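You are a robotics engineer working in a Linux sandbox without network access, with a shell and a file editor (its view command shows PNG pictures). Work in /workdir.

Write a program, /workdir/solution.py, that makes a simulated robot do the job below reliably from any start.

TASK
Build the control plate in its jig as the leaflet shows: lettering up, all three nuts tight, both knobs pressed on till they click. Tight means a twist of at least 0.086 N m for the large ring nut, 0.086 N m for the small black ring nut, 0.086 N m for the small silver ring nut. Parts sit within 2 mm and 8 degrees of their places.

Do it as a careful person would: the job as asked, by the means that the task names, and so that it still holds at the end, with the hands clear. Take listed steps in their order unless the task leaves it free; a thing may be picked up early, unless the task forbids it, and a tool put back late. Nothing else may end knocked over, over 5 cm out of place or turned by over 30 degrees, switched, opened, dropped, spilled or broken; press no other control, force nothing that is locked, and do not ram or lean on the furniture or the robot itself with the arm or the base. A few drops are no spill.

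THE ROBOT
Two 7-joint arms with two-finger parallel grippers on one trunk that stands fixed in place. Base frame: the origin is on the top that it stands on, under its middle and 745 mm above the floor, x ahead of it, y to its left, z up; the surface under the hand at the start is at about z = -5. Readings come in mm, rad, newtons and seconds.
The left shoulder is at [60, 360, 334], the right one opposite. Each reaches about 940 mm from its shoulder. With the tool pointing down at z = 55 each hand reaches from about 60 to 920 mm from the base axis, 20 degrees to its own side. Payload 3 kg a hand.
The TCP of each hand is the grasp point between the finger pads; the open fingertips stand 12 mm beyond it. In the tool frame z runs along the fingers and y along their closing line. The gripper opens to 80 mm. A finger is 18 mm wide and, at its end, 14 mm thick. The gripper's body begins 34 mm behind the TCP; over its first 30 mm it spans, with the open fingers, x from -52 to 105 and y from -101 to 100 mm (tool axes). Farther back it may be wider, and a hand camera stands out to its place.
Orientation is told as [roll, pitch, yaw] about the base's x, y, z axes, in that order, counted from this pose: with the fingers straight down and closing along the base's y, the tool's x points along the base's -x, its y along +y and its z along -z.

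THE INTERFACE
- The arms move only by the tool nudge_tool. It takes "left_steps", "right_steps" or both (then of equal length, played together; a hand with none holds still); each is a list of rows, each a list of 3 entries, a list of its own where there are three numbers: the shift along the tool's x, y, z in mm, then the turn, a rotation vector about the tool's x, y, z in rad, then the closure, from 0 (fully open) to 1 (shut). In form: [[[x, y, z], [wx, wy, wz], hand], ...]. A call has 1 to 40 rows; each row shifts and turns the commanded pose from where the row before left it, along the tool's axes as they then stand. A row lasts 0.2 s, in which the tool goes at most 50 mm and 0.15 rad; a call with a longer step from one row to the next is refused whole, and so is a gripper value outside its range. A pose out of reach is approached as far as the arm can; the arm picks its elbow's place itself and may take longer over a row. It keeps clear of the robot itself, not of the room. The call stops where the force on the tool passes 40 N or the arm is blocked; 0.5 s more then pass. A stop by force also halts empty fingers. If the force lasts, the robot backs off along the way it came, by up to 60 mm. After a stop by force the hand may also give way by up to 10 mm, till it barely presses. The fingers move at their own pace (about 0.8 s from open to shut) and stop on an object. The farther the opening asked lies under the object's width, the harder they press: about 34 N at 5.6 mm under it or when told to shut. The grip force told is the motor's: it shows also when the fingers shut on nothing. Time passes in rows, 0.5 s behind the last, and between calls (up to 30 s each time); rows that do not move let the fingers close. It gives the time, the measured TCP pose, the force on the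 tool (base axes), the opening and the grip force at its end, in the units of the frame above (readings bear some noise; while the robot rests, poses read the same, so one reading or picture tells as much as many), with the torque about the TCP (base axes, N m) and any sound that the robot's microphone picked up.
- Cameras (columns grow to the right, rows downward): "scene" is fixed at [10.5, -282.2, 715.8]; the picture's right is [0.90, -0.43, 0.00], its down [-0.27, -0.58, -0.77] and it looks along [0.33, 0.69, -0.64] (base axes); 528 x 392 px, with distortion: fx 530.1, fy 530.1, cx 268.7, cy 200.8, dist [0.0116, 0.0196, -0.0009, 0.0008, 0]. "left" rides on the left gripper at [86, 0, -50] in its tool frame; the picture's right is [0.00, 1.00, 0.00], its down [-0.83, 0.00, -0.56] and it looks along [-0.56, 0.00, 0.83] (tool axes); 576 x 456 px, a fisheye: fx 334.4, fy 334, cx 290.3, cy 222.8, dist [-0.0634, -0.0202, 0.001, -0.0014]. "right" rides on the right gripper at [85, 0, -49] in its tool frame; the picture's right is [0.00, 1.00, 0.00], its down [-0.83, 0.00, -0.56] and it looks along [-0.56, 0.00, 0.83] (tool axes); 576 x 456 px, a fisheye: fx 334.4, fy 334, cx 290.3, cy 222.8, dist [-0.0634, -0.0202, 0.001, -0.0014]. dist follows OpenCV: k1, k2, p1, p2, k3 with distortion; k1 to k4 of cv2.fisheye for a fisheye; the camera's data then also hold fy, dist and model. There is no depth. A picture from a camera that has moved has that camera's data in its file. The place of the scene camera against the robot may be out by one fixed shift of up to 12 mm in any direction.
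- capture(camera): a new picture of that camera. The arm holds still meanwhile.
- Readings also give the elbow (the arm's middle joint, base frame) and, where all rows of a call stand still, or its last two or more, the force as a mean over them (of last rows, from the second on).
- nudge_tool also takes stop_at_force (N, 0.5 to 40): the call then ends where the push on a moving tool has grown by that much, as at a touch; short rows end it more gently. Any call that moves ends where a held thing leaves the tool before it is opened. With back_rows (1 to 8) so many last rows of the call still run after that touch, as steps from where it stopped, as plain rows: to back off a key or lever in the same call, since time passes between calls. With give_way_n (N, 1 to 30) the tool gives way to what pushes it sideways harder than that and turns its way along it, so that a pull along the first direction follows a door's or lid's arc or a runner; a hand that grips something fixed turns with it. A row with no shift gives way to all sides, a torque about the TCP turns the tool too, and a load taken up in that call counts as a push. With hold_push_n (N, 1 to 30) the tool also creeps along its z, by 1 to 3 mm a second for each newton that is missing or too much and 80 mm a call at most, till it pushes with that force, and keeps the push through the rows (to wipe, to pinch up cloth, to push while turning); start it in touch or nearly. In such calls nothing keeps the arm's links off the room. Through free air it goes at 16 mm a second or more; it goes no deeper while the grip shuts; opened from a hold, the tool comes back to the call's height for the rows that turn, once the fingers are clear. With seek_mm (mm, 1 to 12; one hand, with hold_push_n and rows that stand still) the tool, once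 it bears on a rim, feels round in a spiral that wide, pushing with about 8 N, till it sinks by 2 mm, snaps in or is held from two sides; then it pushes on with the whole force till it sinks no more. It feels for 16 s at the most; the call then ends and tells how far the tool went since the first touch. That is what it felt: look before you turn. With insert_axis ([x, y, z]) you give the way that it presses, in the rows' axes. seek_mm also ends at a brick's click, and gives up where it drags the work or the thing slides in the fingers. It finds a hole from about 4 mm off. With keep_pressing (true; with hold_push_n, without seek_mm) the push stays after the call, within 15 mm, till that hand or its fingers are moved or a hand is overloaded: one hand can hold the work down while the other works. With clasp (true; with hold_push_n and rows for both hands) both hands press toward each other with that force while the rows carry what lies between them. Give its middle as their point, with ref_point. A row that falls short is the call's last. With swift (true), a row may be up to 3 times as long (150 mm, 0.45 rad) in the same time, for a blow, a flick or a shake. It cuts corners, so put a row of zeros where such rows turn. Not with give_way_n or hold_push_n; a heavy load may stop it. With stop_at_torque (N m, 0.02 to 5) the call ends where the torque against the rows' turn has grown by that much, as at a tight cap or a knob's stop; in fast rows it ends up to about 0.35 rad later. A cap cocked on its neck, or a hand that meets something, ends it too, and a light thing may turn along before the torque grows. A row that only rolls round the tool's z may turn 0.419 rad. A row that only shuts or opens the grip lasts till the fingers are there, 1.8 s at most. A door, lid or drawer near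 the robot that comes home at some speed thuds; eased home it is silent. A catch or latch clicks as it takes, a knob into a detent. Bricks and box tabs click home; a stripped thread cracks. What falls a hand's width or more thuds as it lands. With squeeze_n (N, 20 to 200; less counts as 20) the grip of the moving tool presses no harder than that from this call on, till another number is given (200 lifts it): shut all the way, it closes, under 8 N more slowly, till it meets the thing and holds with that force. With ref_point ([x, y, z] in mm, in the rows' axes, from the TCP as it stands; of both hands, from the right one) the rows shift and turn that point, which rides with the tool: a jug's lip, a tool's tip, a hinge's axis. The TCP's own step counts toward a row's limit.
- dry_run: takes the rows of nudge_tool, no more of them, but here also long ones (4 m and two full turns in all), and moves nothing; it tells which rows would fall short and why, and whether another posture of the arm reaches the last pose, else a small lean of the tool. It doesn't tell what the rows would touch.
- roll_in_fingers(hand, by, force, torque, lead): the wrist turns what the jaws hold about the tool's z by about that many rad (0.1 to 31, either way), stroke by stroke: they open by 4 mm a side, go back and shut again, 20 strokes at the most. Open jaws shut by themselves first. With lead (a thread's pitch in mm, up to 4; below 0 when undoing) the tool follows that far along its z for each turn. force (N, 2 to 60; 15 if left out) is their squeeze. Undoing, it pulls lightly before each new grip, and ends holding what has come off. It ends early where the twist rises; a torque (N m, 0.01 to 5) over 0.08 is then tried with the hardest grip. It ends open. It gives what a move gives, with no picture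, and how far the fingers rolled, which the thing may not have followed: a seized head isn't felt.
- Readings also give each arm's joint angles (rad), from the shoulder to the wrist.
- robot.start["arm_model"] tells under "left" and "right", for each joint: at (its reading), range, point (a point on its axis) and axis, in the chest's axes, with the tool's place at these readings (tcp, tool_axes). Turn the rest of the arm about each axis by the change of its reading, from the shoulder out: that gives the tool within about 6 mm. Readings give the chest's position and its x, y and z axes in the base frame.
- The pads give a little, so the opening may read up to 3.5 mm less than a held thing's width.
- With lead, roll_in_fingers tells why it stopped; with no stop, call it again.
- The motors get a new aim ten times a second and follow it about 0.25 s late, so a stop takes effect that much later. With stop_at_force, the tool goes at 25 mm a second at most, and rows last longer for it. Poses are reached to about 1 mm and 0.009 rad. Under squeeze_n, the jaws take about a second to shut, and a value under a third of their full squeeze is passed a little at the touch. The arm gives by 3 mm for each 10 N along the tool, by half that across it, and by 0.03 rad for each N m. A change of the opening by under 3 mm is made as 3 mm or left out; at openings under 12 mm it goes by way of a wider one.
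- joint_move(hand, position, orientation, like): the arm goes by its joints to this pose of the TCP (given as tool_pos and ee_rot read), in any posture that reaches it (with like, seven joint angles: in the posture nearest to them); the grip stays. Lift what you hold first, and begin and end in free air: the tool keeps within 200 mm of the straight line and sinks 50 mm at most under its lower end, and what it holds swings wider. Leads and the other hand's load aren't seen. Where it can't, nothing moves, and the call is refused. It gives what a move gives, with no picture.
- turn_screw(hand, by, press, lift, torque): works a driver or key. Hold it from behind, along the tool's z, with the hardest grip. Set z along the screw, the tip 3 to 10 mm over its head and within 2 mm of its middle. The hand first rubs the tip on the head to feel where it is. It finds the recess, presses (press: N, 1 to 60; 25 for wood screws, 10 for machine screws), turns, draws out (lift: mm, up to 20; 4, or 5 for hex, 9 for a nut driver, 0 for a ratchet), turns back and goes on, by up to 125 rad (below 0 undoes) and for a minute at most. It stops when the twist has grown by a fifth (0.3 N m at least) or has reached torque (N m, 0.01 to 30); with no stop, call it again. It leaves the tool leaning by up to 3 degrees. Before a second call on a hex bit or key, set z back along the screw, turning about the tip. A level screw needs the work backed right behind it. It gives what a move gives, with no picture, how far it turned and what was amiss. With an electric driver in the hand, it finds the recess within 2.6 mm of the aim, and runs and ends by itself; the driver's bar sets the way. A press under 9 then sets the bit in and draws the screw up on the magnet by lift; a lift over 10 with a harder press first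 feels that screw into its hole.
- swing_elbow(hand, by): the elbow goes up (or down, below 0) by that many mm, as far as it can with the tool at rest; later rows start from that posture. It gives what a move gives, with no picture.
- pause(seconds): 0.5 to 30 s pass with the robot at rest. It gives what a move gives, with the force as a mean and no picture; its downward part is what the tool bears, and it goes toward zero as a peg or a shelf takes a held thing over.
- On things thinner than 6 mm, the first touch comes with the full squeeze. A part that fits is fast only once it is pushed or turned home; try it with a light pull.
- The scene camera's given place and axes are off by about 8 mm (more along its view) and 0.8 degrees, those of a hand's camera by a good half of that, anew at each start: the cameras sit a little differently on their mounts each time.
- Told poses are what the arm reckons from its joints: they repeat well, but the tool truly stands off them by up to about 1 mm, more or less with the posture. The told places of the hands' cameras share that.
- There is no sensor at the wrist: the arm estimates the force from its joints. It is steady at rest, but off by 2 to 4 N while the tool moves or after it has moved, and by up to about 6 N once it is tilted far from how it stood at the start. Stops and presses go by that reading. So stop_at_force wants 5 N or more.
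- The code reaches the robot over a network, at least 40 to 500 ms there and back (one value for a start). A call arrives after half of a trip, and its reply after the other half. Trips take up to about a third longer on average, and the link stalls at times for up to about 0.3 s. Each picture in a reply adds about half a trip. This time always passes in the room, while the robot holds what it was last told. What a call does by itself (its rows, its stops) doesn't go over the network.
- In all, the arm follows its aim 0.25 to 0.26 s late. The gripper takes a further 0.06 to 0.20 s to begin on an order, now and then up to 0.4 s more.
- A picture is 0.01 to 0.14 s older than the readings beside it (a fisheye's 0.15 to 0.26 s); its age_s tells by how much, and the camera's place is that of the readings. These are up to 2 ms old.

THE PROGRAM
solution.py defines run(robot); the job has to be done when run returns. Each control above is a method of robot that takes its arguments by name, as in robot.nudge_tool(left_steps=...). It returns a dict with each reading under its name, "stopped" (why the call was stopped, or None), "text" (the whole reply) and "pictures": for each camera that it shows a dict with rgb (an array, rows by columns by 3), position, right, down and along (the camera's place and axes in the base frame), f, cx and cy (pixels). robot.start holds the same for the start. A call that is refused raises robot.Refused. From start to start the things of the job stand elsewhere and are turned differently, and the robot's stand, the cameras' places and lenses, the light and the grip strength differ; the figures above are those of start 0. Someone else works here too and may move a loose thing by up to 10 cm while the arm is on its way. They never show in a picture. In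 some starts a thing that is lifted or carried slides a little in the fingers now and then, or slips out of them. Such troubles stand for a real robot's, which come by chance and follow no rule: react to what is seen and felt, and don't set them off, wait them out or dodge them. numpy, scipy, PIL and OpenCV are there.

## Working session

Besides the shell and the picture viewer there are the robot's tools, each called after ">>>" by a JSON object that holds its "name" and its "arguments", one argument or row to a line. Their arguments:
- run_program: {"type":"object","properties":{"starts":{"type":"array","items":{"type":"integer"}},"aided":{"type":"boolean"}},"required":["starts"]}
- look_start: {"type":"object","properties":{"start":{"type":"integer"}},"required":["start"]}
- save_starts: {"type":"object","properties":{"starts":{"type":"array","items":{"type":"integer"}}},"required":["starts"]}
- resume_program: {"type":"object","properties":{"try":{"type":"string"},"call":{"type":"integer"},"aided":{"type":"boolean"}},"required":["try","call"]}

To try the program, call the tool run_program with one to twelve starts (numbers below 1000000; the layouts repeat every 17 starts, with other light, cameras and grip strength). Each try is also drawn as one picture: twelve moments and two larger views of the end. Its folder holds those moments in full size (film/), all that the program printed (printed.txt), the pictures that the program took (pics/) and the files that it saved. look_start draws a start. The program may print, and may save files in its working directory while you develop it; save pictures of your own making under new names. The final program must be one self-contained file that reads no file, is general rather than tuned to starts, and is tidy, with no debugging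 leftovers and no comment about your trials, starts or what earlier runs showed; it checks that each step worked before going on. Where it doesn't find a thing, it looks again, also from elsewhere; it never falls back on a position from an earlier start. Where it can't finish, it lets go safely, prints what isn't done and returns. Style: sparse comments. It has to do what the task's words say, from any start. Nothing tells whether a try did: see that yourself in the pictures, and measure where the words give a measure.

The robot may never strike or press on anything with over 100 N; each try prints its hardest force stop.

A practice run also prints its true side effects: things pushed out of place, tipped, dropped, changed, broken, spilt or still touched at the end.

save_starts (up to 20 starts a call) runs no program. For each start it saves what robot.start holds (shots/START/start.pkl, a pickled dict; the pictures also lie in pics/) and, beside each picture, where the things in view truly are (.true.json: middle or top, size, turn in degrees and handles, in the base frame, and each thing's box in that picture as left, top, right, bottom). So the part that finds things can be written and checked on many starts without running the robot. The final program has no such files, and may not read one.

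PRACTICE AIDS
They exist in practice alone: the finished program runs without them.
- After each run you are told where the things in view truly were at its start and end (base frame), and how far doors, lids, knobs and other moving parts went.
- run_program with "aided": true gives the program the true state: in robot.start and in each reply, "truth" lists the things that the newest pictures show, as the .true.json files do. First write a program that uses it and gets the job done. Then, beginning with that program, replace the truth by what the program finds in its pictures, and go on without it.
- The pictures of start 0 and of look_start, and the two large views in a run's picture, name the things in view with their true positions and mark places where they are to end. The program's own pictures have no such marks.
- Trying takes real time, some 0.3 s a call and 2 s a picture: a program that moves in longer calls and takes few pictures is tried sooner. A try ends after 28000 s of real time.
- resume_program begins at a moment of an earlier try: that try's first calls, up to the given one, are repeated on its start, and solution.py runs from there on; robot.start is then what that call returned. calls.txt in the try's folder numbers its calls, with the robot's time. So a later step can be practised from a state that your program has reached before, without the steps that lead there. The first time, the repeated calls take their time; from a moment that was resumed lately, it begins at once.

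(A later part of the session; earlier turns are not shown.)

```bash
cd /workdir && cat src/p1.py src/p2.py
```

```text
"""Builds the control plate in its jig with the left arm and its hand camera. Units: mm, rad, N."""
from collections import namedtuple
from contextlib import suppress
from copy import copy
from functools import lru_cache
from itertools import chain, islice, product, takewhile
from operator import itemgetter

import cv2
import numpy as np
from scipy import ndimage
from scipy.sparse.csgraph import dijkstra
from scipy.spatial.distance import cdist
from scipy.spatial.transform import Rotation

PI = np.pi
norm = np.linalg.norm
first, second = itemgetter(0), itemgetter(1)


class Trouble(Exception):
    """A step did not work."""


class Lost(Trouble):
    """A step did not work, and trying again will not help."""


class OutOfReach(Trouble):
    """The arm cannot make a planned move."""


# ---------------------------------------------------------------- geometry

def rot(vector):
    return Rotation.from_rotvec(vector).as_matrix()


def rotvec(R):
    return Rotation.from_matrix(R).as_rotvec()


def rz(a):
    c, s, o = np.cos(a), np.sin(a), np.zeros(np.shape(a))
    return np.stack([c, -s, o, s, c, o, o, o, o + 1], -1).reshape(o.shape + (3, 3))


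def ry(a):
    c, s, o = np.cos(a), np.sin(a), np.zeros(np.shape(a))
    return np.stack([c, o, s, o, o + 1, o, -s, o, c], -1).reshape(o.shape + (3, 3))


def wrap(a, period=2 * PI):
    return (a + period / 2) % period - period / 2


def unit(v):
    return v / (norm(v, axis=-1, keepdims=True) + 1e-12)


def grid(*axes):
    return np.stack(np.meshgrid(*axes, indexing="ij"), -1).reshape(-1, len(axes)).astype(float)


def downward(yaw, lean=0.0):
    """Tool axes with the fingers down; a lean above 0 raises the camera's side."""
    return rz(yaw) @ ry(lean) @ np.diag([-1.0, 1.0, -1.0])


class Pose:
    def __init__(self, p=(0, 0, 0), R=None):
        self.p = np.array(p, float)
        self.R = np.eye(3) if R is None else R

    def __call__(self, points):
        return np.asarray(points, float) @ self.R.T + self.p

    def __matmul__(self, other):
        return Pose(self(other.p), self.R @ other.R)

    @property
    def inv(self):
        return Pose(-self.p @ self.R, self.R.T)

    @property
    def yaw(self):
        return np.arctan2(self.R[1, 0], self.R[0, 0])

    @property
    def tilt(self):
        return np.arccos(np.clip(self.R[2, 2], -1, 1))

    def moved(self, shift, turn=(0, 0, 0)):
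        return Pose(self.p + shift, rot(turn) @ self.R)

    def toward(self, other, share):
        return self.moved(share * (other.p - self.p), share * rotvec(other.R @ self.R.T))

    def apart(self, other):
        return max(norm(other.p - self.p), 80 * norm(rotvec(other.R @ self.R.T)))

    def raised(self, height):
        return self.moved([0, 0, height])


# ---------------------------------------------------------------- the arm's shape and postures

SHOULDER = np.array([60.0, 360.0, 334.0])
UPPER_ARM, FOREARM, WRIST = np.array([[82.5, 0, 316], [-82.5, 0, 384], [-88, 0, 207]])
LIMITS = np.array([[-2.862, -1.727, -2.862, 0.105, -2.862, -0.575, -3.647],
                   [2.862, 1.727, 2.862, 3.036, 2.862, 3.124, 2.076]])
WEIGHTS = np.array([1, 4, 1, 4, 4, 4, 4])
# Balls that cover the links: link, centre in the link's frame, radius.
BALLS = np.array([
    [0, 0, 0, -290, 70], [0, -60, 0, -284, 90], [0, 0, 0, -240, 69], [0, 0, 0, -195, 69],
    [1, 0, 65, 0, 64], [1, 0, 50, -50, 58], [1, 0, 15, -110, 57], [1, 0, 0, -170, 57],
    [2, 0, -65, 0, 64], [2, 0, 0, 0, 60], [2, 0, -50, 50, 58], [2, 0, -15, 110, 57], [2, 0, 0, 170, 57],
    [3, -82, 0, -90, 58], [3, 0, -60, 0, 66], [4, 0, 60, 0, 66], [4, -82, 0, 90, 58],
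    [5, 0, 0, -220, 58], [5, 0, -50, -170, 48], [5, 0, -75, -85, 60], [5, 0, -76, 0, 63],
    [6, 0, 0, 0, 54], [6, -88, 0, -42, 52], [6, -88, 0, 15, 48],
    [7, 0, 0, -130, 47], [7, 0, 58, -125, 32], [7, -34, 0, -56, 22], [7, 55, 0, -75, 15],
    [7, 94, -10, -64, 12], [7, 94, 10, -64, 12], *[[7, 0, y, z, 31] for y in (-72, -36, 0, 36, 72) for z in (-60, -90)]], float)
LINK, RADII = BALLS[:, 0].astype(int), BALLS[:, 4]
# Straight moves may come a little nearer to the robot itself than joint moves.
JOINT_SPARE, NUDGE_SPARE, ROOM_SPARE = 1.0, -4.0, 8.0


def link_frames(q):
    """Axes and origins of the base and the seven links, for each row of joint angles."""
    R = [np.tile(np.eye(3), (len(q), 1, 1))]
    for i in range(7):
        R.append(R[-1] @ (ry(q[:, i]) if i % 2 else rz(-q[:, i])))
    shoulder = np.tile(SHOULDER, (len(q), 1))
    elbow = shoulder + R[3] @ UPPER_ARM
    wrist = elbow + R[4] @ FOREARM
    tcp = wrist + R[6] @ WRIST
    return np.stack(R, 1), np.stack([shoulder] * 3 + [elbow] * 2 + [wrist] * 2 + [tcp], 1)


def tool_at(q):
    R, P = link_frames(q[None])
    return Pose(P[0, 7], R[0, 7])


def postures(pose):
    """All joint angles that reach a tool pose, evenly sampled."""
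    q7 = np.linspace(*LIMITS[:, 6], 700)
    R6 = pose.R @ rz(q7)
    v = SHOULDER - pose.p + R6 @ WRIST
    a, b = norm(UPPER_ARM), norm(FOREARM)
    found = []
    with np.errstate(invalid="ignore"):
        q4 = np.arccos(((v ** 2).sum(1) - a * a - b * b) / (2 * a * b)) + np.arccos(UPPER_ARM @ FOREARM / a / b)
        v4 = -ry(-q4) @ UPPER_ARM - FOREARM
        v6 = np.einsum("nij,ni->nj", R6, v)
        for side in (1, -1):
            q6 = wrap(side * np.arccos(v4[:, 2] / np.hypot(v6[:, 0], v6[:, 2])) - np.arctan2(v6[:, 0], v6[:, 2]))
            v5 = np.einsum("nij,nj->ni", ry(q6), v6)
            q5 = wrap(np.arctan2(v5[:, 1], v5[:, 0]) - np.arctan2(v4[:, 1], v4[:, 0]))
            R3 = R6 @ (ry(q4) @ rz(-q5) @ ry(q6)).transpose(0, 2, 1)
            for s in (1, -1):
                found.append(np.stack([-np.arctan2(s * R3[:, 1, 2], s * R3[:, 0, 2]), s * np.arccos(R3[:, 2, 2]),
                                       -np.arctan2(s * R3[:, 2, 1], -s * R3[:, 2, 0]), q4, q5, q6, q7], 1))
    q = np.vstack(found)
    q = q[((q > LIMITS[0]) & (q < LIMITS[1])).all(1)]
    run = np.cumsum(np.sqrt(np.diff(q, axis=0, prepend=q[:1]) ** 2 @ WEIGHTS))
    return q[np.unique(run // 0.2, return_index=True)[1]]


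def ball_centres(q):
    R, P = link_frames(q)
    return P[:, LINK] + np.einsum("nkij,kj->nki", R[:, LINK], BALLS[:, 1:4])


def self_gaps(q):
    """Room to spare beyond the distance that the robot keeps from itself, at the forearm and at the hand."""
    c, near, far = ball_centres(q), LINK <= 2, LINK >= 5
    gaps = (norm(c[:, near, None] - c[:, None, far], axis=-1) - RADII[near, None] - RADII[far]).min(1)
    return gaps[:, LINK[far] < 7].min(1) - 20, gaps[:, LINK[far] == 7].min(1) - 42


def self_clearance(q):
    return np.minimum(*self_gaps(q))


def jacobian(R, P):
    axes = np.stack([R[:, i + 1, :, 1] if i % 2 else -R[:, i + 1, :, 2] for i in range(7)], 1)
    return np.concatenate([np.cross(axes, P[:, 7:] - P[:, [0, 0, 0, 3, 5, 5, 7]]) / 300, axes], 2)


def drift(q, start, goal):
    """The postures that the arm takes by itself on a straight move, and whether they get there."""
    count = 2 + int(start.apart(goal) / 10)
    path = [q]
    for share in np.r_[1:count + 1, count, count] / count:
        pose, (R, P), step = start.toward(goal, share), link_frames(path[-1]), 0
        error = np.c_[(pose.p - P[:, 7]) / 300, rotvec(pose.R @ R[:, 7].transpose(0, 2, 1))]
        J = jacobian(R, P)
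        for _ in range(2):
            step = (J @ np.linalg.solve(J.transpose(0, 2, 1) @ J + 1e-4 * np.eye(6), error[..., None]))[..., 0]
            J = J * ((path[-1] + step > LIMITS[0]) & (path[-1] + step < LIMITS[1]))[..., None]
        path.append(np.clip(path[-1] + step, *LIMITS))
    return path, (norm(error, axis=1) < 0.003) & (np.abs(np.diff(path, axis=0)).max((0, 2)) < 0.5)


def hops(a, b):
    """The costs of the small changes of posture from each of a to each of b; infinite for large ones."""
    gap = (a[:, None] - b) ** 2 @ WEIGHTS
    return np.where(gap < 0.6, 2.5 * gap + 0.4, np.inf)


def swings(q):
    return hops(q, q) + np.where(self_clearance(q) < JOINT_SPARE, np.inf, 0)


def hand_points(opening):
    """Points on the fingers and a little outside the gripper's body and its fittings, in the tool frame."""
    profile = [(0, 12), (7, 12), (14, 12), (0, 3), (15, 3), (0, -6), (16, -6), (8, -16), (22, -16), (27, -26)]
    fingers = [(x, s * (opening / 2 + y), z) for x in (-9, 0, 9) for s in (-1, 1) for y, z in profile]
    span = np.linspace(-104, 104, 15)
    return np.vstack([fingers, grid([-22, 0, 22], span, [-31]), grid([-34, 34], span, [-62, -95]),
                      grid([-55, -38], [-18, 0, 18], [-34, -54, -74]), grid([72, 90, 107], [-15, 0, 15], [-37, -64])])


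class Room:
    """Boxes that the arm keeps clear of. The hand travels above ceiling; daring is taken off the arm's margins."""

    def __init__(self):
        self.boxes, self.ceiling, self.daring = {}, 270.0, 0
        self.add("mast", Pose([0, 0, 0], ry(-0.18)), [-30, -35, 0], [30, 35, 1000])
        self.add("mast foot", Pose(), [-70, -60, -20], [70, 60, 110])

    def add(self, name, pose, low, high):
        low, high = np.array(low, float), np.array(high, float)
        self.boxes[name] = (pose((low + high) / 2), pose.R, (high - low) / 2)

    def place(self, part, pose):
        corners = part.shape.corners
        for piece, points in (("body", corners[corners[:, 2] < 25]), ("stem", corners[corners[:, 2] >= 25])):
            self.boxes.pop((part.name, piece), None)
            if pose is not None and len(points):
                self.add((part.name, piece), pose, points.min(0) * [1, 1, 0], points.max(0))

    def distance(self, points, far=50.0):
        """How far each point is from the nearest box, up to far."""
        least, flat = np.full(points.shape[:-1], far), points.reshape(-1, 3)
        low, high = flat.min(0) - far, flat.max(0) + far
        centres, axes, halves = map(np.array, zip(*self.boxes.values()))
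        reach = (np.abs(axes) * halves[:, None]).sum(2)
        for i in np.flatnonzero(((centres + reach > low) & (centres - reach < high)).all(1)):
            d = np.abs((points - centres[i]) @ axes[i]) - halves[i]
            least = np.minimum(least, norm(np.maximum(d, 0), axis=-1) + np.minimum(d.max(-1), 0))
        return least

    def clear(self, points, poses, margin):
        """Whether points of the tool stay clear on the straight way through the poses."""
        places = [pose(points) for pose in poses]
        swept = [np.linspace(a, b, 2 + int(norm(b[0] - a[0]) / 9))[1:] for a, b in zip(places, places[1:])]
        return all(self.distance(p, margin + 1.0).min() >= margin for p in places[:1] + swept)

    def arm_clearance(self, q):
        links = (LINK >= 3) & (RADII > 31)
        return (self.distance(ball_centres(q)[:, links], 120.0) - RADII[links]).min(1)

    def strain(self, q, spare):
        """How awkward each posture is: near joint limits, itself, the room or a singularity."""
        def lack(value, enough):
            return np.maximum(0, 1 - value / enough) ** 2
        slack = np.minimum(q - LIMITS[0], LIMITS[1] - q)
        R, P = link_frames(q)
        elbow, dexterity = P[:, 3] - SHOULDER, np.linalg.svd(jacobian(R, P), compute_uv=False)[:, -1]
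        (forearm, hand), free = self_gaps(q), self.arm_clearance(q)
        barred = (forearm < spare) | (np.minimum(hand - spare, free - ROOM_SPARE) < -self.daring)
        return (2 * lack(slack, np.array([.5, .4, .5, .25, .5, .4, .6])).sum(1) + 4 * lack(slack, 0.06).sum(1)
                + 4 * lack(hand, 40) + lack(hand, 4) + 3 * lack(forearm, 38) + lack(forearm, 4) + 6 * lack(free, 45)
                + 3 * lack(dexterity, 0.3) + (elbow[:, 1] / 300) ** 2 + ((326 - elbow[:, 2]) / 300) ** 2
                + np.where(barred, np.inf, 0))

    def effort(self, pose, spare=NUDGE_SPARE):
        q = postures(pose)
        return self.strain(q, spare).min() if len(q) else np.inf

    @lru_cache(300)
    def outlook(self, *poses):
        """The clear postures for the first pose, and what it costs to go on from each through the later poses."""
        q = postures(poses[0])
        cost = self.strain(q, NUDGE_SPARE) if len(q) else np.zeros(0)
        q, cost = q[cost < np.inf], cost[cost < np.inf]
        return q, cost + self.onward(q, *poses)

    def onward(self, q, here, *poses):
        if not poses or not len(q):
            return np.zeros(len(q))
        if here.apart(poses[0]) > 35:
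            poses = here.toward(poses[0], 1 / (1 + here.apart(poses[0]) // 35)), *poses
        later, cost = self.outlook(*poses)
        if np.isinf(cost).all():
            return np.full(len(q), np.inf)
        cost = (dijkstra(swings(later)) + cost).min(1)
        path, arrived = drift(q, here, poses[0])
        arrived &= self.strain(path[-1], NUDGE_SPARE) < np.inf
        return (hops(np.where(arrived[:, None], path[-1], q), later) + cost).min(1) + 8 * ~arrived

    def ways_out(self, pose, points):
        """Ways of two straight legs from a pose up to where a joint move may begin or end."""
        rise = max(0, self.ceiling + 24 - pose(points)[:, 2].min())
        margin = min(0, self.distance(pose(points)).min() - 0.1)
        outward = unit((pose.p - SHOULDER) * [1, 1, 0])
        for shift, veer in chain(product((0, 15, 30, -25, 50, -50, 80, 110), [0]), product((40, 80), (-1.1, 1.1))):
            gate = pose.raised(rise).moved(shift * rz(veer) @ outward)
            if self.clear(points, [gate], 13) and self.effort(gate, 5) < np.inf:
                for knee in (pose.raised(rise * share) for share in (1, 0.5, 0.2, 0.05)):
                    if self.clear(points, [pose, knee, gate], margin) and self.effort(knee) < np.inf:
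                        yield knee, gate

    def ways_in(self, points, *poses):
        """The ways down to the first pose on which some posture leads on through all of them."""
        return ((knee, gate) for knee, gate in self.ways_out(poses[0], points)
                if self.outlook(gate, knee, *poses)[1].min(initial=np.inf) < np.inf)

    def low_ways(self, start, end, points):
        """Ways between two poses in short legs that stay just above the work, each with a cost for its detour."""
        swing = rotvec(end.R @ start.R.T)
        outward = unit(((start.p + end.p) / 2 - SHOULDER) * [1, 1, 0])
        turns = [swing] + [swing - 2 * PI * unit(swing)] * bool(abs(swing[2]) > 1.2 and abs(unit(swing)[2]) > 0.99)
        for bow, (early, late), turn in product((0, 40, -40, 90), ((0, 1), (0.45, 1), (0.3, 0.7)), turns):
            t = np.linspace(0, 1, 101)
            p = start.p + np.outer(t, end.p - start.p) * [1, 1, 0] + np.outer(np.sin(PI * t), bow * outward)
            share = np.clip((t - early) / (late - early), 0, 1)
            run = np.r_[0, np.cumsum(np.hypot(norm(np.diff(p, axis=0), axis=1) / 50, np.diff(share) * norm(turn) / 0.5))]
            stops = np.searchsorted(run, np.linspace(0, run[-1], 2 + int(run[-1])))
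            poses = [Pose(p[i], rot(turn * share[i]) @ start.R) for i in stops]
            rises = [next((rise for rise in range(0, 120, 7) if self.clear(points, [a.raised(rise), b.raised(rise)], 9)), None)
                     for a, b in zip(poses, poses[1:])]
            if None not in rises:
                rises = np.maximum.accumulate(rises + [end.p[2] - start.p[2]])
                yield abs(bow) / 60 + early + 0.3 * norm(turn), [pose.raised(rise) for pose, rise in zip(poses, rises)]


# ---------------------------------------------------------------- moving

NOTHING = np.zeros((0, 3))


def rows_between(start, goal, closure, step, turn=0.13):
    w = rotvec(start.R.T @ goal.R)
    n = int(np.clip(np.ceil(max(norm(goal.p - start.p) / step, norm(w) / turn)), 1, 40))
    return [[((goal.p - start.p) / n @ start.R @ rot(w * i / n)).tolist(), (w / n).tolist(), closure]
            for i in range(n)]


def told_pose(reply, hand):
    return Pose(reply[hand + "_tool_pos"], Rotation.from_euler("xyz", reply[hand + "_ee_rot"]).as_matrix() @ downward(0))


def trail(before, node):
    """The nodes on a shortest way, without the first."""
    return trail(before, before[node]) + [node] if before[node] >= 0 else []


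class Arm:
    def __init__(self, robot, room):
        self.robot, self.room = robot, room
        self.closure = float(np.clip(1 - robot.start["left_opening"] / 80, 0, 1))
        self.load, self.taken_at = NOTHING, None
        self.sounds, self.bumps = "", np.zeros((0, 7))
        self.note(robot.start)

    def note(self, reply, goal=None):
        """Takes over the readings. Rows add to the commanded pose, so that is tracked as the aim."""
        slipped = len(self.load) and abs(reply["left_opening"] - self.opening) > 1.8
        self.pose = told_pose(reply, "left")
        self.q = np.array(reply["left_joint angles"])
        self.opening = reply["left_opening"]
        self.sounds += str(reply.get("heard") or "")
        self.aim = self.pose
        if goal is not None and not reply["stopped"] and norm(goal.p - self.pose.p) < 2:
            self.aim = goal.toward(self.pose, 0.4)
        if slipped:
            raise Trouble("a part slipped in the fingers")
        return reply["stopped"] or ""

    @property
    def points(self):
        return np.vstack([hand_points(self.opening), self.load])

    def nudge(self, rows, goal=None, **options):
        return self.note(self.robot.nudge_tool(left_steps=rows, **options), goal)

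    def still(self, count=1):
        return [[[0, 0, 0], [0, 0, 0], self.closure]] * count

    def jaws(self, opening, squeeze=200):
        self.closure = float(1 - opening / 80)
        self.nudge(self.still(2), self.aim, squeeze_n=squeeze)

    def joint_move(self, q, splits=3):
        before, goal = self.q, tool_at(q)
        try:
            reply = self.robot.joint_move(hand="left", position=goal.p.tolist(), like=q.tolist(),
                                          orientation=Rotation.from_matrix(goal.R @ downward(0)).as_euler("xyz").tolist())
        except self.robot.Refused:
            # With a load the robot refuses ways that tilt the tool much, but takes them in halves.
            return splits > 0 and self.joint_move((self.q + q) / 2, splits - 1) and self.joint_move(q, splits - 1)
        stopped = self.note(reply, goal)
        if stopped and "robot's body" not in stopped:
            self.bumps = np.vstack([self.bumps, self.q + 0.25 * unit(q - before)])
            if splits:
                self.joint_move(before, 0)
            raise Trouble("the arm was stopped")
        return not stopped

    def margins(self, q):
        """For each posture, the room to spare at the robot itself, round the arm, round the hand, under it, and
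        to where the arm was once stopped."""
        R, P = link_frames(q)
        points = self.points @ R[:, 7].transpose(0, 2, 1) + P[:, 7:]
        return np.stack([self_clearance(q), self.room.arm_clearance(q), self.room.distance(points, 30.0).min(1),
                         points[..., 2].min(1) - self.room.ceiling,
                         100 * norm(q[:, None] - self.bumps, axis=-1).min(1, initial=1)], 1)

    def prospect(self, poses):
        """The cost of going from here through the poses, and the postures to swing the elbow through first."""
        q, cost = self.room.outlook(self.aim, *poses)
        now = np.minimum(self.room.strain(self.q[None], NUDGE_SPARE), 20) + self.room.onward(self.q[None], self.aim, *poses)
        q, cost = np.vstack([self.q, q]), np.r_[now, cost]
        swing, before = dijkstra(swings(q), indices=0, return_predecessors=True)
        return (swing + cost).min(), q[trail(before, (swing + cost).argmin())]

    def swivel(self, poses):
        """Swings the elbow, with the tool at rest, to suit the way ahead."""
        for q in self.prospect(poses)[1]:
            if not self.joint_move(q, 0):
                break

    def suits(self, goal):
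        """Whether the postures that the arm takes by itself get it straight to a pose."""
        path, arrived = drift(self.q[None], self.aim, goal)
        spare = np.c_[self_gaps(np.vstack(path))[0] - NUDGE_SPARE, self.room.arm_clearance(np.vstack(path)) - 4]
        return (arrived[0] and (spare >= np.minimum(0, spare[0]) - 2).all() and "fall short" not in
                self.robot.dry_run(left_steps=rows_between(self.aim, goal, self.closure, 12))["text"])

    def straight(self, poses, step, force):
        """Goes to the first pose, by halves where the elbow has to be swung on the way; tells whether it touched."""
        goal = poses[0]
        if not self.suits(goal):
            self.swivel(poses)
            if not self.suits(goal):
                if self.aim.apart(goal) < 7:
                    raise OutOfReach("a straight move is out of reach")
                return self.straight([self.aim.toward(goal, 0.5), *poses], step, force) or self.straight(poses, step, force)
        stopped = self.nudge(rows_between(self.aim, goal, self.closure, step), goal, stop_at_force=force)
        if "blocked" in stopped or (not stopped and self.pose.apart(goal) > 3.2):
            raise OutOfReach("a straight move fell short")
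        return bool(stopped)

    def line(self, goal, tolerance=1.5):
        """Goes straight through free air."""
        if self.aim.apart(goal) > tolerance and self.straight([goal], 4, 12):
            raise Trouble("a straight move was stopped")

    def feel(self, goal, force=7):
        """Creeps toward a pose; tells whether something was touched."""
        return self.straight([goal], 1.2, force)

    def follow(self, way, later=()):
        self.swivel([*way, *later])
        for i, pose in enumerate(way, 1):
            if self.aim.apart(pose) > 1.5:
                self.line(pose)
                self.swivel([*way[i:], *later])

    def route(self, goal, rng, direct):
        """Joint waypoints to a posture in short, clear legs, from two trees that grow toward each other."""
        need = np.minimum(self.margins(np.array([self.q, goal])).min(0) - [1, 2, 1, 1, 1], [6, 20, 18, 16, 50])

        def steps(a, b, size):
            return np.linspace(a, b, 2 + int(np.abs(a - b).max() / size))[1:]

        def clear(a, b):
            return all((self.margins(steps(a, b, size)) >= need).all() for size in (0.25, 0.04))

        def shortened(a, *way):
            n = next(n for n in reversed(range(len(way))) if not n or (direct and clear(a, way[n])))
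            return [*steps(a, way[n], 1.2), *(shortened(*way[n:]) if way[n + 1:] else [])]

        trees = [[[self.q]], [[goal]]]
        for growth in range(25):
            tips = [np.array([branch[-1] for branch in tree]) for tree in trees]
            gaps = cdist(*tips) * rng.uniform(1, 1.3, [len(tree) for tree in trees])
            for i, k in zip(*np.unravel_index(np.argsort(gaps, None)[:20 * (direct or growth > 1)], gaps.shape)):
                if clear(tips[0][i], tips[1][k]):
                    return shortened(*trees[0][i], *trees[1][k][::-1])
            for tree, own, other in zip(trees, tips, tips[::-1]):
                aims = np.clip(rng.choice(other, 80) + rng.normal(size=(80, 7)) * rng.uniform(0, 3, (80, 1)), *LIMITS)
                near = cdist(aims, own).argmin(1)
                shoots = np.linspace(own[near], own[near] + 0.3 * unit(aims - own[near]), 7)[1:].clip(*LIMITS)
                good = (self.margins(shoots.reshape(-1, 7)) >= need).reshape(6, 80, -1).all((0, 2))
                tree += [tree[i] + [tip] for i, tip in zip(near[good], shoots[-1, good])]
        return []

    def travel(self, *poses):
        """Goes round all obstacles to the first pose, in a posture that suits the later ones too."""
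        rng, tried = np.random.default_rng(0), []
        options, cost = self.room.outlook(*poses)
        cost = cost / len(poses) + 0.07 * ((options - self.q) ** 2).sum(1)
        cost[self_clearance(options) < JOINT_SPARE] = np.inf
        for q in options[np.argsort(cost)[:np.isfinite(cost).sum()]]:
            if any(np.abs(q - other).max() < 0.3 for other in tried) or len(tried) > 4:
                continue
            tried.append(q)
            for direct in (True, False):
                route = self.route(q, rng, direct)
                if not route:
                    break
                if all(self.joint_move(via) for via in route):
                    return True
        return False

    def leave(self):
        """Rises to the height of travel, as far as the arm can."""
        if (self.margins(self.q[None]) < [JOINT_SPARE, -np.inf, 13, 14, 0]).any():
            up = [self.aim.raised(max(0, self.room.ceiling + 24 - self.aim(self.points)[:, 2].min()))]
            ways = islice(self.room.ways_out(self.aim, self.points), 12)
            with suppress(OutOfReach):
                self.follow(next((way for way in ways if self.prospect(way)[0] < np.inf), up))

    def visit(self, pose, *later, opening=None):
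        """Comes down to a pose from above the work, in a posture that suits the later poses too."""
        self.leave()
        if len(self.load) and (self.margins(self.q[None])[0, 2:4] < 0).all():
            raise OutOfReach("the arm cannot lift its load clear")
        opening = self.opening if opening is None else opening
        if opening < self.opening - 3:
            self.jaws(opening)
        for knee, gate in islice(self.room.ways_in(np.vstack([hand_points(opening), self.load]), pose, *later), 0, 9, 4):
            if self.travel(gate, knee, pose, *later):
                if opening > self.opening + 3:
                    self.jaws(opening)
                return self.follow([knee, pose], later)
        raise OutOfReach("the arm finds no way to %s" % pose.p.round())

    def low_way(self, start, later, points):
        """The low way from a pose to the later ones that suits the arm best; empty if there is none."""
        def cost(poses):
            return self.prospect(poses)[0] if start is self.aim else self.room.outlook(*poses)[1].min(initial=np.inf)
        options = ((detour + cost(way + later) / 8, way) for detour, way in self.room.low_ways(start, later[0], points))
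        return min(islice((o for o in options if o[0] < np.inf), 5), key=first, default=(0, []))[1]

    def bring(self, pose, *later):
        """Goes low and slowly; goes over the top where that cannot be done."""
        way = self.low_way(self.aim, [pose, *later], self.points)
        with suppress(OutOfReach):
            if way:
                return self.follow(way + [pose], later)
        return self.visit(pose, *later)
```

```bash
cd /workdir && for s in 5110 5111; do echo == $s; sh lg.sh 049_start$s | grep -a "stopped in row" | cut -c1-500; done; cat src/p3.py src/p4.py
```

```text
== 5110
938 N {'hold_push_n': 8,'seek_mm': 2,'insert_axis': [0.07,0.002,0.998],'l': (3,[0,0,0],[0,0,0],1.0)} ->t 1777.0 p [308.6,232.1,61.3] [0.002,-0.021,2.873] F [-1.3,2.1,6.1] T 0.0 w 18.9 22.6 q [-1.43,-0.09,2.12,3.02,0.7,0.13,-3.42] the left tool went since the first touch: [-2.3,1.6,-14.8] heard: snap stopped in row 3 (left hand): the force on the tool passed its limit at 52 N (the readings are from after the stop); the commanded pose is now the measured one
994 N {'hold_push_n': 20,'l': (8,[0,0,0],[0,0,0],1.0)} ->t 1847.7 p [306.3,180.8,81.6] [0.0,0.002,-0.257] F [0.3,2.0,3.0] T -0.02 w 0.2 0.1 q [-0.72,-0.38,1.66,2.91,1.12,0.42,-0.39] heard: snap stopped in row 3 (left hand): the force on the tool passed its limit at 43 N (the readings are from after the stop); the commanded pose is now the measured one
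== 5111
1057 N {'hold_push_n': 20,'l': (8,[0,0,0],[0,0,0],1.0)} ->t 2111.3 p [296.2,162.3,87.9] [0.002,0.002,-1.314] F [1.8,-1.2,1.7] T -0.01 w 0.1 0.2 q [-1.55,0.1,2.12,2.99,-0.41,0.22,-0.34] heard: snap stopped in row 3 (left hand): the force on the tool passed its limit at 43 N (the readings are from after the stop); the commanded pose is now the measured one


# ---------------------------------------------------------------- shapes

# For each colour, a direction in RGB in which it stands out from its surroundings.
CONTRAST = {"blue": (-.7, -.3, 1), "green": (-1, 1.1, -.2), "brass": (.4, .4, -1.3), "brown": (.8, -1.3, .2),
            "black": (-.4, -.4, -.4), "hole": (-.4, -.4, -.4), "silver": (-.4, 0, .8), "cream": (-.8, 1, 0),
            "graphite": (-.6, 0, .6), "paper": (.6, .4, -.2), "striped": (.8, -1.3, .2), "mirror": (0, 0, 0),
            "bore": (0, 0, 0), None: (0, 0, 0)}


def agrees(step, contrast):
    return (step * contrast).sum(-1) >= -0.1 * norm(step, axis=-1) * norm(contrast, axis=-1)


def tint(rgb, colour):
    """How far white-balanced colours lean toward one colour; None if that one has no telling hue."""
    r, g, b = np.moveaxis(rgb / (rgb.mean(-1, keepdims=True) + 20), -1, 0)
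    return {"blue": b - np.maximum(r, g) - 0.08, "green": g - np.maximum(r, b) - 0.08,
            "brass": np.minimum(r, g) - b - 0.27, "brown": 0.8 * r - 1.3 * g + 0.2 * b + 0.11}.get(colour)


class Solid:
    """A convex outline drawn up along z, tapering if asked."""

    def __init__(self, outline, z0, z1, colour, ends=None, taper=1.0):
        outline = np.array(outline, float)
        n = len(outline)
        low, high = np.c_[outline, np.full(n, z0)], np.c_[outline * taper, np.full(n, z1)]
        self.corners = np.vstack([low, high])
        self.normals = np.vstack([unit(np.cross(np.roll(low, -1, 0) - low, high - low)), [0, 0, -1], [0, 0, 1]])
        self.offsets = np.r_[(self.normals[:n] * low).sum(1), -z0, z1]
        self.colours = [list(CONTRAST).index(c) for c in [colour] * n + [ends or colour] * 2]
        self.edges = [(high[i], high[(i + 1) % n]) for i in range(n)]
        if z1 - z0 > 0.1:
            self.edges += [(low[i], low[(i + 1) % n]) for i in range(n)] + list(zip(low, high))


def box(x0, x1, y0, y1, *rest, **more):
    return Solid([(x0, y0), (x1, y0), (x1, y1), (x0, y1)], *rest, **more)


def rod(radius, *rest, x=0.0, **more):
    a = np.arange(24) * PI / 12
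    return Solid(np.c_[x + radius * np.cos(a), radius * np.sin(a)], *rest, **more)


class Shape:
    def __init__(self, solids, spacing=1.0):
        self.solids = solids
        self.corners = np.vstack([s.corners for s in solids])
        self.low, self.high = self.corners.min(0), self.corners.max(0)
        self.middle = np.array([0, 0, (self.low[2] + self.high[2]) / 2])
        self.radius = norm(self.corners - self.middle, axis=1).max()
        samples = [(a + (b - a) * (k + .5) / n, unit(b - a), i) for i, s in enumerate(solids) for a, b in s.edges
                   for n in [max(1, round(norm(b - a) / spacing))] for k in range(n)]
        self.points, self.tangents, self.owner = map(np.array, zip(*samples))
        self.hull = self.points[np.unique((self.points / 7).round(), axis=0, return_index=True)[1]]

    def cast(self, eye, rays):
        """Depth, solid and colour that each ray meets first."""
        depth, solid = np.full(len(rays), np.inf), np.full(len(rays), -1)
        colour = solid.copy()
        for i, s in enumerate(self.solids):
            slope = rays @ s.normals.T
            t = (s.offsets - s.normals @ eye) / np.where(slope == 0, 1e-12, slope)
            entries = np.where(slope < 0, t, -np.inf)
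            enter = entries.max(1)
            hit = (enter < np.where(slope < 0, np.inf, t).min(1)) & (enter < depth) & (enter > 0)
            depth[hit], solid[hit], colour[hit] = enter[hit], i, np.take(s.colours, entries[hit].argmax(1))
        return depth, solid, colour

    def outline(self, eye, stride=1):
        """Visible points where two colours meet, with tangents, sideways directions and the contrast across."""
        points, tangents, owner = self.points[::stride], self.tangents[::stride], self.owner[::stride]
        to = points - eye
        across = unit(np.cross(to, tangents))
        (d0, s0, c0), (d1, s1, c1) = (self.cast(eye, unit(to + e * across)) for e in (-0.02, 0.02))
        keep = (c0 != c1) & ((s0 == owner) | (s1 == owner)) & (np.minimum(d0, d1) > norm(to, axis=1) - 2)
        contrast = np.array(list(CONTRAST.values()))
        return points[keep], tangents[keep], across[keep], (contrast[c1] - contrast[c0])[keep]


# ---------------------------------------------------------------- seeing

class View:
    """A fisheye picture from the hand camera; mount is the camera's true pose on the tool."""

    def __init__(self, picture, tool, mount, opening):
        self.rgb = np.asarray(picture["rgb"], np.float32)
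        self.focal = np.array([picture["f"], picture["fy"]])
        self.centre = np.array([picture["cx"], picture["cy"]])
        self.bend = np.r_[np.array(picture["dist"])[3::-1], 1]
        self.tool, self.mount, self.opening = tool, mount, opening

    @property
    def camera(self):
        return self.tool @ self.mount

    def pixels(self, v):
        r = np.hypot(v[..., 0], v[..., 1]) + 1e-9
        angle = np.minimum(np.arctan2(r, v[..., 2]), 1.3)
        return v[..., :2] * (angle * np.polyval(self.bend, angle ** 2) / r)[..., None] * self.focal + self.centre

    def project(self, points):
        return self.pixels(self.camera.inv(points))

    def sample(self, uv, image=None):
        uv = uv.astype(np.float32)
        return cv2.remap(self.rgb if image is None else image, uv[..., 0], uv[..., 1], cv2.INTER_LINEAR,
                         borderMode=cv2.BORDER_REPLICATE)

    def inside(self, uv, border=4):
        size = np.array(self.rgb.shape[1::-1])
        return ((uv > border) & (uv < size - border)).all(-1) & (norm((uv - self.centre) / self.focal, axis=-1) < 0.92)

    def slopes(self, blur):
        """Colour gradients along columns and rows, relative to the brightness."""
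        smooth = cv2.GaussianBlur(self.rgb, (0, 0), blur)
        scale = np.float32(np.hypot(blur, 1)) / (1.5 + 0.1 * smooth.mean(2, keepdims=True))
        return [np.gradient(smooth, axis=axis) * scale for axis in (1, 0)]

    def salience(self, colour, radius):
        """How much each pixel hints at a thing of that colour and radius in pixels."""
        heat = tint(self.rgb, colour)
        if heat is None:
            around = cv2.medianBlur(self.rgb.clip(0, 255).astype(np.uint8), 2 * int(min(2 * radius, 100)) + 1)
            change = (self.rgb - around) / (around.mean(2, keepdims=True) + 30)
            heat = change @ CONTRAST[colour] if colour == "black" else norm(change, axis=2)
        return heat.clip(0).astype(np.float32)

    def match(self, seen, outline, reach):
        """Looks across each outline point for the edge. seen maps the outline into the camera's frame."""
        points, tangents, across, contrast = outline
        uv = self.pixels(seen(points))
        along = unit(self.pixels(seen(points + 0.1 * tangents)) - uv)
        normal = along[:, ::-1] * [1, -1]
        normal *= np.sign(((self.pixels(seen(points + 0.1 * across)) - uv) * normal).sum(1))[:, None]
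        steps = np.arange(-reach - 2, reach + 2.01, 0.5)
        line = uv[:, None] + steps[:, None] * normal[:, None]
        profile = sum(self.sample(line + k * along[:, None]) for k in (-1.5, -.5, .5, 1.5)) / 4
        slope = ndimage.gaussian_filter1d(profile, 1.6, axis=1, order=1, mode="nearest") * 2
        strength = norm(slope, axis=2)
        rating = strength * np.where(agrees(slope, contrast[:, None]), 1, 0.3) * np.exp(-(steps / reach) ** 2)
        peaks = (strength >= np.roll(strength, 1, 1)) & (strength > np.roll(strength, -1, 1)) & (abs(steps) <= reach)
        k, rows = np.clip((rating * peaks).argmax(1), 1, len(steps) - 2), np.arange(len(uv))
        a, b, c = (strength[rows, k + i] for i in (-1, 0, 1))
        offset = steps[k] + 0.25 * np.clip((c - a) / np.maximum(2 * b - a - c, 1e-6), -1, 1)
        clarity = np.clip(b / (1.5 + 0.1 * profile[rows, k].mean(1)), 0, 1) * peaks[rows, k] * self.inside(uv)
        return uv + offset[:, None] * normal, normal, clarity, offset


def solve(links, x, priors, reaches=(6, 4, 2.5, 2)):
    """Fits parameters so that outlines fall on edges. links(x) lists (view, outline function, pose in the camera).

    Returns them with the share of each outline that lies on clear edges.
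    """
    for reach in reaches:
        found = []
        for view, outline, seen in links(x):
            edge = outline(view, seen)
            found.append((edge[0], *view.match(seen, edge, reach)) if len(edge[0]) else None)

        def misses(x):
            return [((view.pixels(seen(f[0])) - f[1]) * f[2]).sum(1) if f else np.zeros(0)
                    for (view, _, seen), f in zip(links(x), found)]

        def residuals(x):
            return np.concatenate(misses(x) + [priors(x)])

        clarity = np.concatenate([f[3] if f else [] for f in found])
        for width in (reach, reach / 2, reach / 4):
            r = residuals(x)
            weight = np.r_[clarity / np.sqrt(1 + (r[:len(clarity)] / width) ** 2), np.ones(len(r) - len(clarity))]
            J = np.array([residuals(x + d) - r for d in 1e-5 * np.eye(len(x))]).T * 1e5
            x = x - np.linalg.lstsq(J * weight[:, None], r * weight, rcond=None)[0]
    return x, [float(np.mean(f[3] * np.exp(-(m / 1.2) ** 2))) if f else 0.0 for m, f in zip(misses(x), found)]


# ---------------------------------------------------------------- the parts

PITCH, JIG_TOP, POCKET_FLOOR, BOARD_DROP, POST = 52.0, 19.0, 10.0, 14.0, 7.0
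LEAFLET_LEAN = rot([-0.47, 0, 0])


def rounded(x, y, radius, steps):
    return [((x - radius) * np.sign(np.cos(a + PI / 4)) + radius * np.cos(a + b),
             (y - radius) * np.sign(np.sin(a + PI / 4)) + radius * np.sin(a + b))
            for a in np.arange(4) * PI / 2 for b in np.linspace(0, PI / 2, steps)]


def jig_shape():
    pocket = (JIG_TOP, JIG_TOP + 0.01, "hole")
    return Shape([Solid(rounded(89.73, 34.7, 5, 4), JIG_TOP - 0.01, JIG_TOP, "silver"),
                  box(-PITCH - 8.92, -PITCH + 8.92, -6.94, 6.94, *pocket),
                  *[box(x - 9.32, x + 9.32, -8.92, 8.92, *pocket) for x in (0, PITCH)],
                  *[box(x - 4.83, x + 4.83, -13, 0, *pocket) for x in (0, PITCH)]], 2.0)


def pot_shape(colour):
    return Shape([box(-6.9, 6.9, -7.1, 8, 0, 13, colour), box(-5.9, 5.9, -8.5, -7.1, .5, 12, "brown"),
                  box(-9, 9, -4.95, 4.95, 12.5, 13.8, "silver"), rod(8.5, 13, 20.85, colour),
                  rod(8.6, 20.85, 21.95, "silver"), rod(8.6, 21.95, 23.3, "brown"),
                  box(-7.9, 7.9, -12.9, 0, 21.95, 23.3, "brown"), rod(8.7, 23.3, 24.6, colour),
                  box(-8.8, 8.8, -2.5, 2.5, 19.4, 24.3, "silver"), rod(3.92, 24.6, 33.1, "brass"),
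                  rod(2.98, 33.1, 43.25, "brass"), rod(2.98, 43.25, 44.15, "brass", taper=0.7)])


def switch_shape():
    return Shape([box(-8.35, 8.35, -6.5, 6.5, 0, 5, "striped"), box(-7, 7, -6.2, 6.2, 5, 15, "striped"),
                  *[box(x - .6, x + .6, -5.1, 5.1, 5, 23.4, "mirror") for x in (-7.55, 7.55)],
                  box(-8, 8, -6.5, 6.5, 23.3, 24.7, "silver"), rod(5.65, 24.7, 33.2, "silver"),
                  rod(1.5, 33.2, 39.8, "mirror"), rod(2.45, 39.8, 48.2, "cream", taper=1.66),
                  rod(4.07, 48.2, 51.1, "cream", taper=0.85), rod(3.46, 51.1, 52.8, "cream", taper=0.4)])


def plate_shape():
    return Shape([Solid(rounded(78, 17.88, 9.2, 2), 0, 2, "brass"),
                  *[rod(r, 2, 2.01, "hole", x=x) for r, x in ((6.2, -PITCH), (4.33, 0), (4.33, PITCH))]], 2.0)


def nut_shape(radius, colour):
    sides, ends = ("mirror", "silver") if colour == "silver" else ("black", "graphite")
    return Shape([rod(radius, 0, 5.9, sides, ends=ends), rod(radius - 2.9, 5.9, 5.91, "bore")])


def knob_shape(colour):
    return Shape([rod(9.75, 0, 14.5, colour), rod(9.5, 14.5, 17.2, colour, taper=0.64),
                  rod(6.1, 17.2, 18, colour, taper=0.33)])


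def finger_shape(opening):
    spans = [(9.5, 0, 15, -6.5, 12.3), (11.5, 7, 31, -35, -6)]
    return Shape([box(-x, x, *sorted([s * (opening / 2 + a), s * (opening / 2 + b)]), z0, z1, "black")
                  for s in (-1, 1) for x, a, b, z0, z1 in spans] + [box(-22, 22, -110, 110, -60, -33, "black")], 500)


def pad_outline(opening):
    """The edges of the dark finger pads, as the hand camera sees them."""
    edges = [((7.2, 1, 10.96), (7.2, 8.5, 10.96), (0, 0, 1)), ((8.8, 9.27, 9), (8.8, 9.35, -4.5), (0, 1, 0)),
             ((6, 8, -5.7), (-7, 8, -5.7), (0, 1, 0)), ((-8.05, 1.5, -5.7), (-8.05, 7, -5.7), (-1, 0, 0))]
    rows = [(np.add(point, [0, opening / 2, 0]) * side, unit(np.subtract(b, a)) * side, out * side, [0.4] * 3)
            for side in np.array([[1, 1, 1], [1, -1, 1]]) for a, b, out in edges for point in np.linspace(a, b, 8)]
    return [np.array(column, float) for column in zip(*rows)]


JIG, JIG_BLOCK = jig_shape(), Shape([box(-90, 90, -35, 35, 0, JIG_TOP, "silver")], 500)
LEAFLET = Shape([box(-210, 210, 0, 0.01, 0, 120, "paper")], 6.0)


class Eye:
    """The left hand's camera."""

    def __init__(self, robot, arm):
        self.robot, self.arm, self.gain = robot, arm, np.ones(3, np.float32)
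        self.mount = self.told_mount = arm.pose.inv @ self.told_camera(robot.capture(camera="left")["pictures"]["left"])

    @staticmethod
    def told_camera(picture):
        return Pose(picture["position"], rot(rotvec(np.array([picture[k] for k in ("right", "down", "along")]).T)))

    def look(self):
        picture = self.robot.capture(camera="left")["pictures"]["left"]
        view = View(picture, self.told_camera(picture) @ self.told_mount.inv, self.mount, self.arm.opening)
        view.rgb *= self.gain
        return view

    def balance(self, view, jig):
        """Takes the jig's top for white."""
        white = np.median(view.sample(view.project(jig(grid([-78, -26, 26, 78], [-25, 25], [JIG_TOP])))[None])[0], 0)
        view.rgb *= white.mean() / white
        self.gain *= white.mean() / white

    def find_pads(self, views):
        """The camera's shift on its mount, roughly, from where the pads show."""
        span = np.arange(-10, 10.1, 0.5)
        shifts = grid(span, span, span[::3]) @ np.array([[.53, 0, .85], [0, 1, 0], [-.85, 0, .53]])
        score = 0
        for view in views:
            points, tangents, out, _ = pad_outline(view.opening)
            to, light = points - self.told_mount.p, np.log(view.rgb.mean(2) + 8)
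            across = unit(np.cross(to, tangents))
            across *= np.sign((across * out).sum(1))[:, None]
            a, b = (view.sample(view.pixels((to + e * across - shifts[:, None]) @ self.told_mount.R), light)
                    for e in (0.6, -0.6))
            score = score + np.tanh(2 * (a - b)).mean(1)
        self.mount = self.told_mount.moved(shifts[score.argmax()])
        for view in views:
            view.mount = self.mount

    def calibrate(self, views, jigs):
        """Fits the mount to the pads and to the jig, which is level."""
        def links(x):
            mount = self.mount.moved(x[:3], x[3:6])
            return ([(view, lambda v, _: pad_outline(v.opening), mount.inv) for view in views] +
                    [(view, visible(JIG), (view.tool.moved(0, [y[4], y[5], 0]) @ mount).inv @ jig.moved(y[:3], [0, 0, y[3]]))
                     for view, jig, y in zip(views, jigs, x[6:].reshape(-1, 6))])
        spread = np.r_[[5] * 3, [0.02] * 3, [10, 10, 10, 0.1, 0.002, 0.002] * len(jigs)]
        x, scores = solve(links, np.zeros(len(spread)), lambda x: 0.4 * x / spread, (5, 3, 2, 2))
        self.mount = self.mount.moved(x[:3], x[3:6])
        for view in views:
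            view.mount = self.mount
        return scores


def visible(shape, others=()):
    """An outline function that leaves out what the fingers and the other (shape, pose) pairs hide."""
    def outline(view, seen):
        edge = shape.outline(seen.inv.p)
        to = seen(edge[0])
        keep = view.inside(view.pixels(to))
        for other, pose in [(finger_shape(view.opening), view.tool), *others]:
            back = pose.inv @ view.camera
            for side in (-0.8, 0.8):
                rays = unit(to + side * edge[2] @ seen.R.T) @ back.R.T
                keep &= other.cast(back.p, rays)[0] > norm(to, axis=1) + 0.5
        return [column[keep] for column in edge]
    return outline


def fit(view, shape, pose, spread, others=(), reaches=(6, 4, 2.5, 2), axes=np.eye(3), also=()):
    """Refines a pose. spread tells how far it may shift along the axes and turn about its middle.

    Each further view in also may be off by a small shift of its own.
    """
    def placed(x):
        turned = pose.moved(axes @ x[:3], axes @ x[3:6])
        return turned.moved((pose.R - turned.R) @ shape.middle)

    def links(x):
        return [(v, visible(shape, others), v.camera.inv @ placed(x).moved(shift))
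                for v, shift in zip((view, *also), (0, *x[6:].reshape(-1, 3)))]

    spread = np.maximum([*spread, *[0.15] * 3 * len(also)], 1e-6)
    x, scores = solve(links, np.zeros(len(spread)), lambda x: x / spread, reaches)
    return placed(x), np.mean(scores)


def scan(view, shape, poses, shifts, blur):
    """Slides each pose to where its outline lies best on edges. Returns (score, pose) pairs, the best first."""
    slopes, found = view.slopes(blur), []
    for pose in poses:
        edge = shape.outline(pose.inv(view.camera.p), 1 + len(shape.points) // 600)
        points, tangents, across, contrast = (column[::1 + len(column) // 120] for column in edge)
        places = pose(points) + shifts[:, None]
        uv = view.project(places)
        along = unit(view.project(places + 0.1 * tangents @ pose.R.T) - uv).astype(np.float32)
        du, dv = (view.sample(uv, slope) for slope in slopes)
        step = dv * along[..., :1] - du * along[..., 1:]
        sharp = norm(step, axis=2) - norm(du * along[..., :1] + dv * along[..., 1:], axis=2)
        scores = (np.tanh(sharp.clip(0)) * agrees(step, contrast) * view.inside(uv)).mean(1)
        found.append((scores.max(), pose.moved(shifts[scores.argmax()])))
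    return sorted(found, key=first, reverse=True)


def face_colours(view, shape, pose, colour):
    """The picture's colours where faces of one colour should show, and those faces' share of the whole shape."""
    eye = pose.inv(view.camera.p)
    points = grid(*np.linspace(shape.low, shape.high, 9).T)
    colours = shape.cast(eye, unit(points - eye))[2]
    chosen = colours == list(CONTRAST).index(colour)
    return view.sample(view.project(pose(points))[None])[0][chosen], chosen.sum() / (colours >= 0).sum()


def shows_colour(view, shape, pose, colour):
    """Whether the faces that should have a colour do."""
    rgb = face_colours(view, shape, pose, colour)[0]
    if len(rgb) < 10:
        return True
    rgb = np.median(rgb, 0)
    if colour in ("blue", "green"):
        return tint(rgb, colour) > -0.02
    light = rgb[1] / np.percentile(view.rgb, 65)
    return light < 0.45 if colour == "black" else light > 0.33


def shows_lettering(view, plate):
    """Whether one of the plate's three words shows darker than the bare metal beside it."""
    patch = grid(np.r_[-6:6.1:0.5], np.r_[-1.5:1.6:0.5], [0])
    uv = view.project(plate(grid([-PITCH, 0, PITCH], [-14, -9.5], [2])[:, None] + patch))
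    word, bare = view.sample(uv).mean((1, 2)).reshape(3, 2).T
    return ((word < 0.95 * bare) & view.inside(uv).reshape(3, -1).all(1)).any()


def best_fit(view, shape, fits):
    """The best of some (pose, score) pairs. Brown faces tell which way a nearly round part is turned."""
    def merit(pose, score):
        rgb, share = face_colours(view, shape, pose, "brown")
        return score - share * (tint(rgb, "brown") < 0).sum() / max(len(rgb), 1)
    return max(fits, key=lambda pair: merit(*pair))
```

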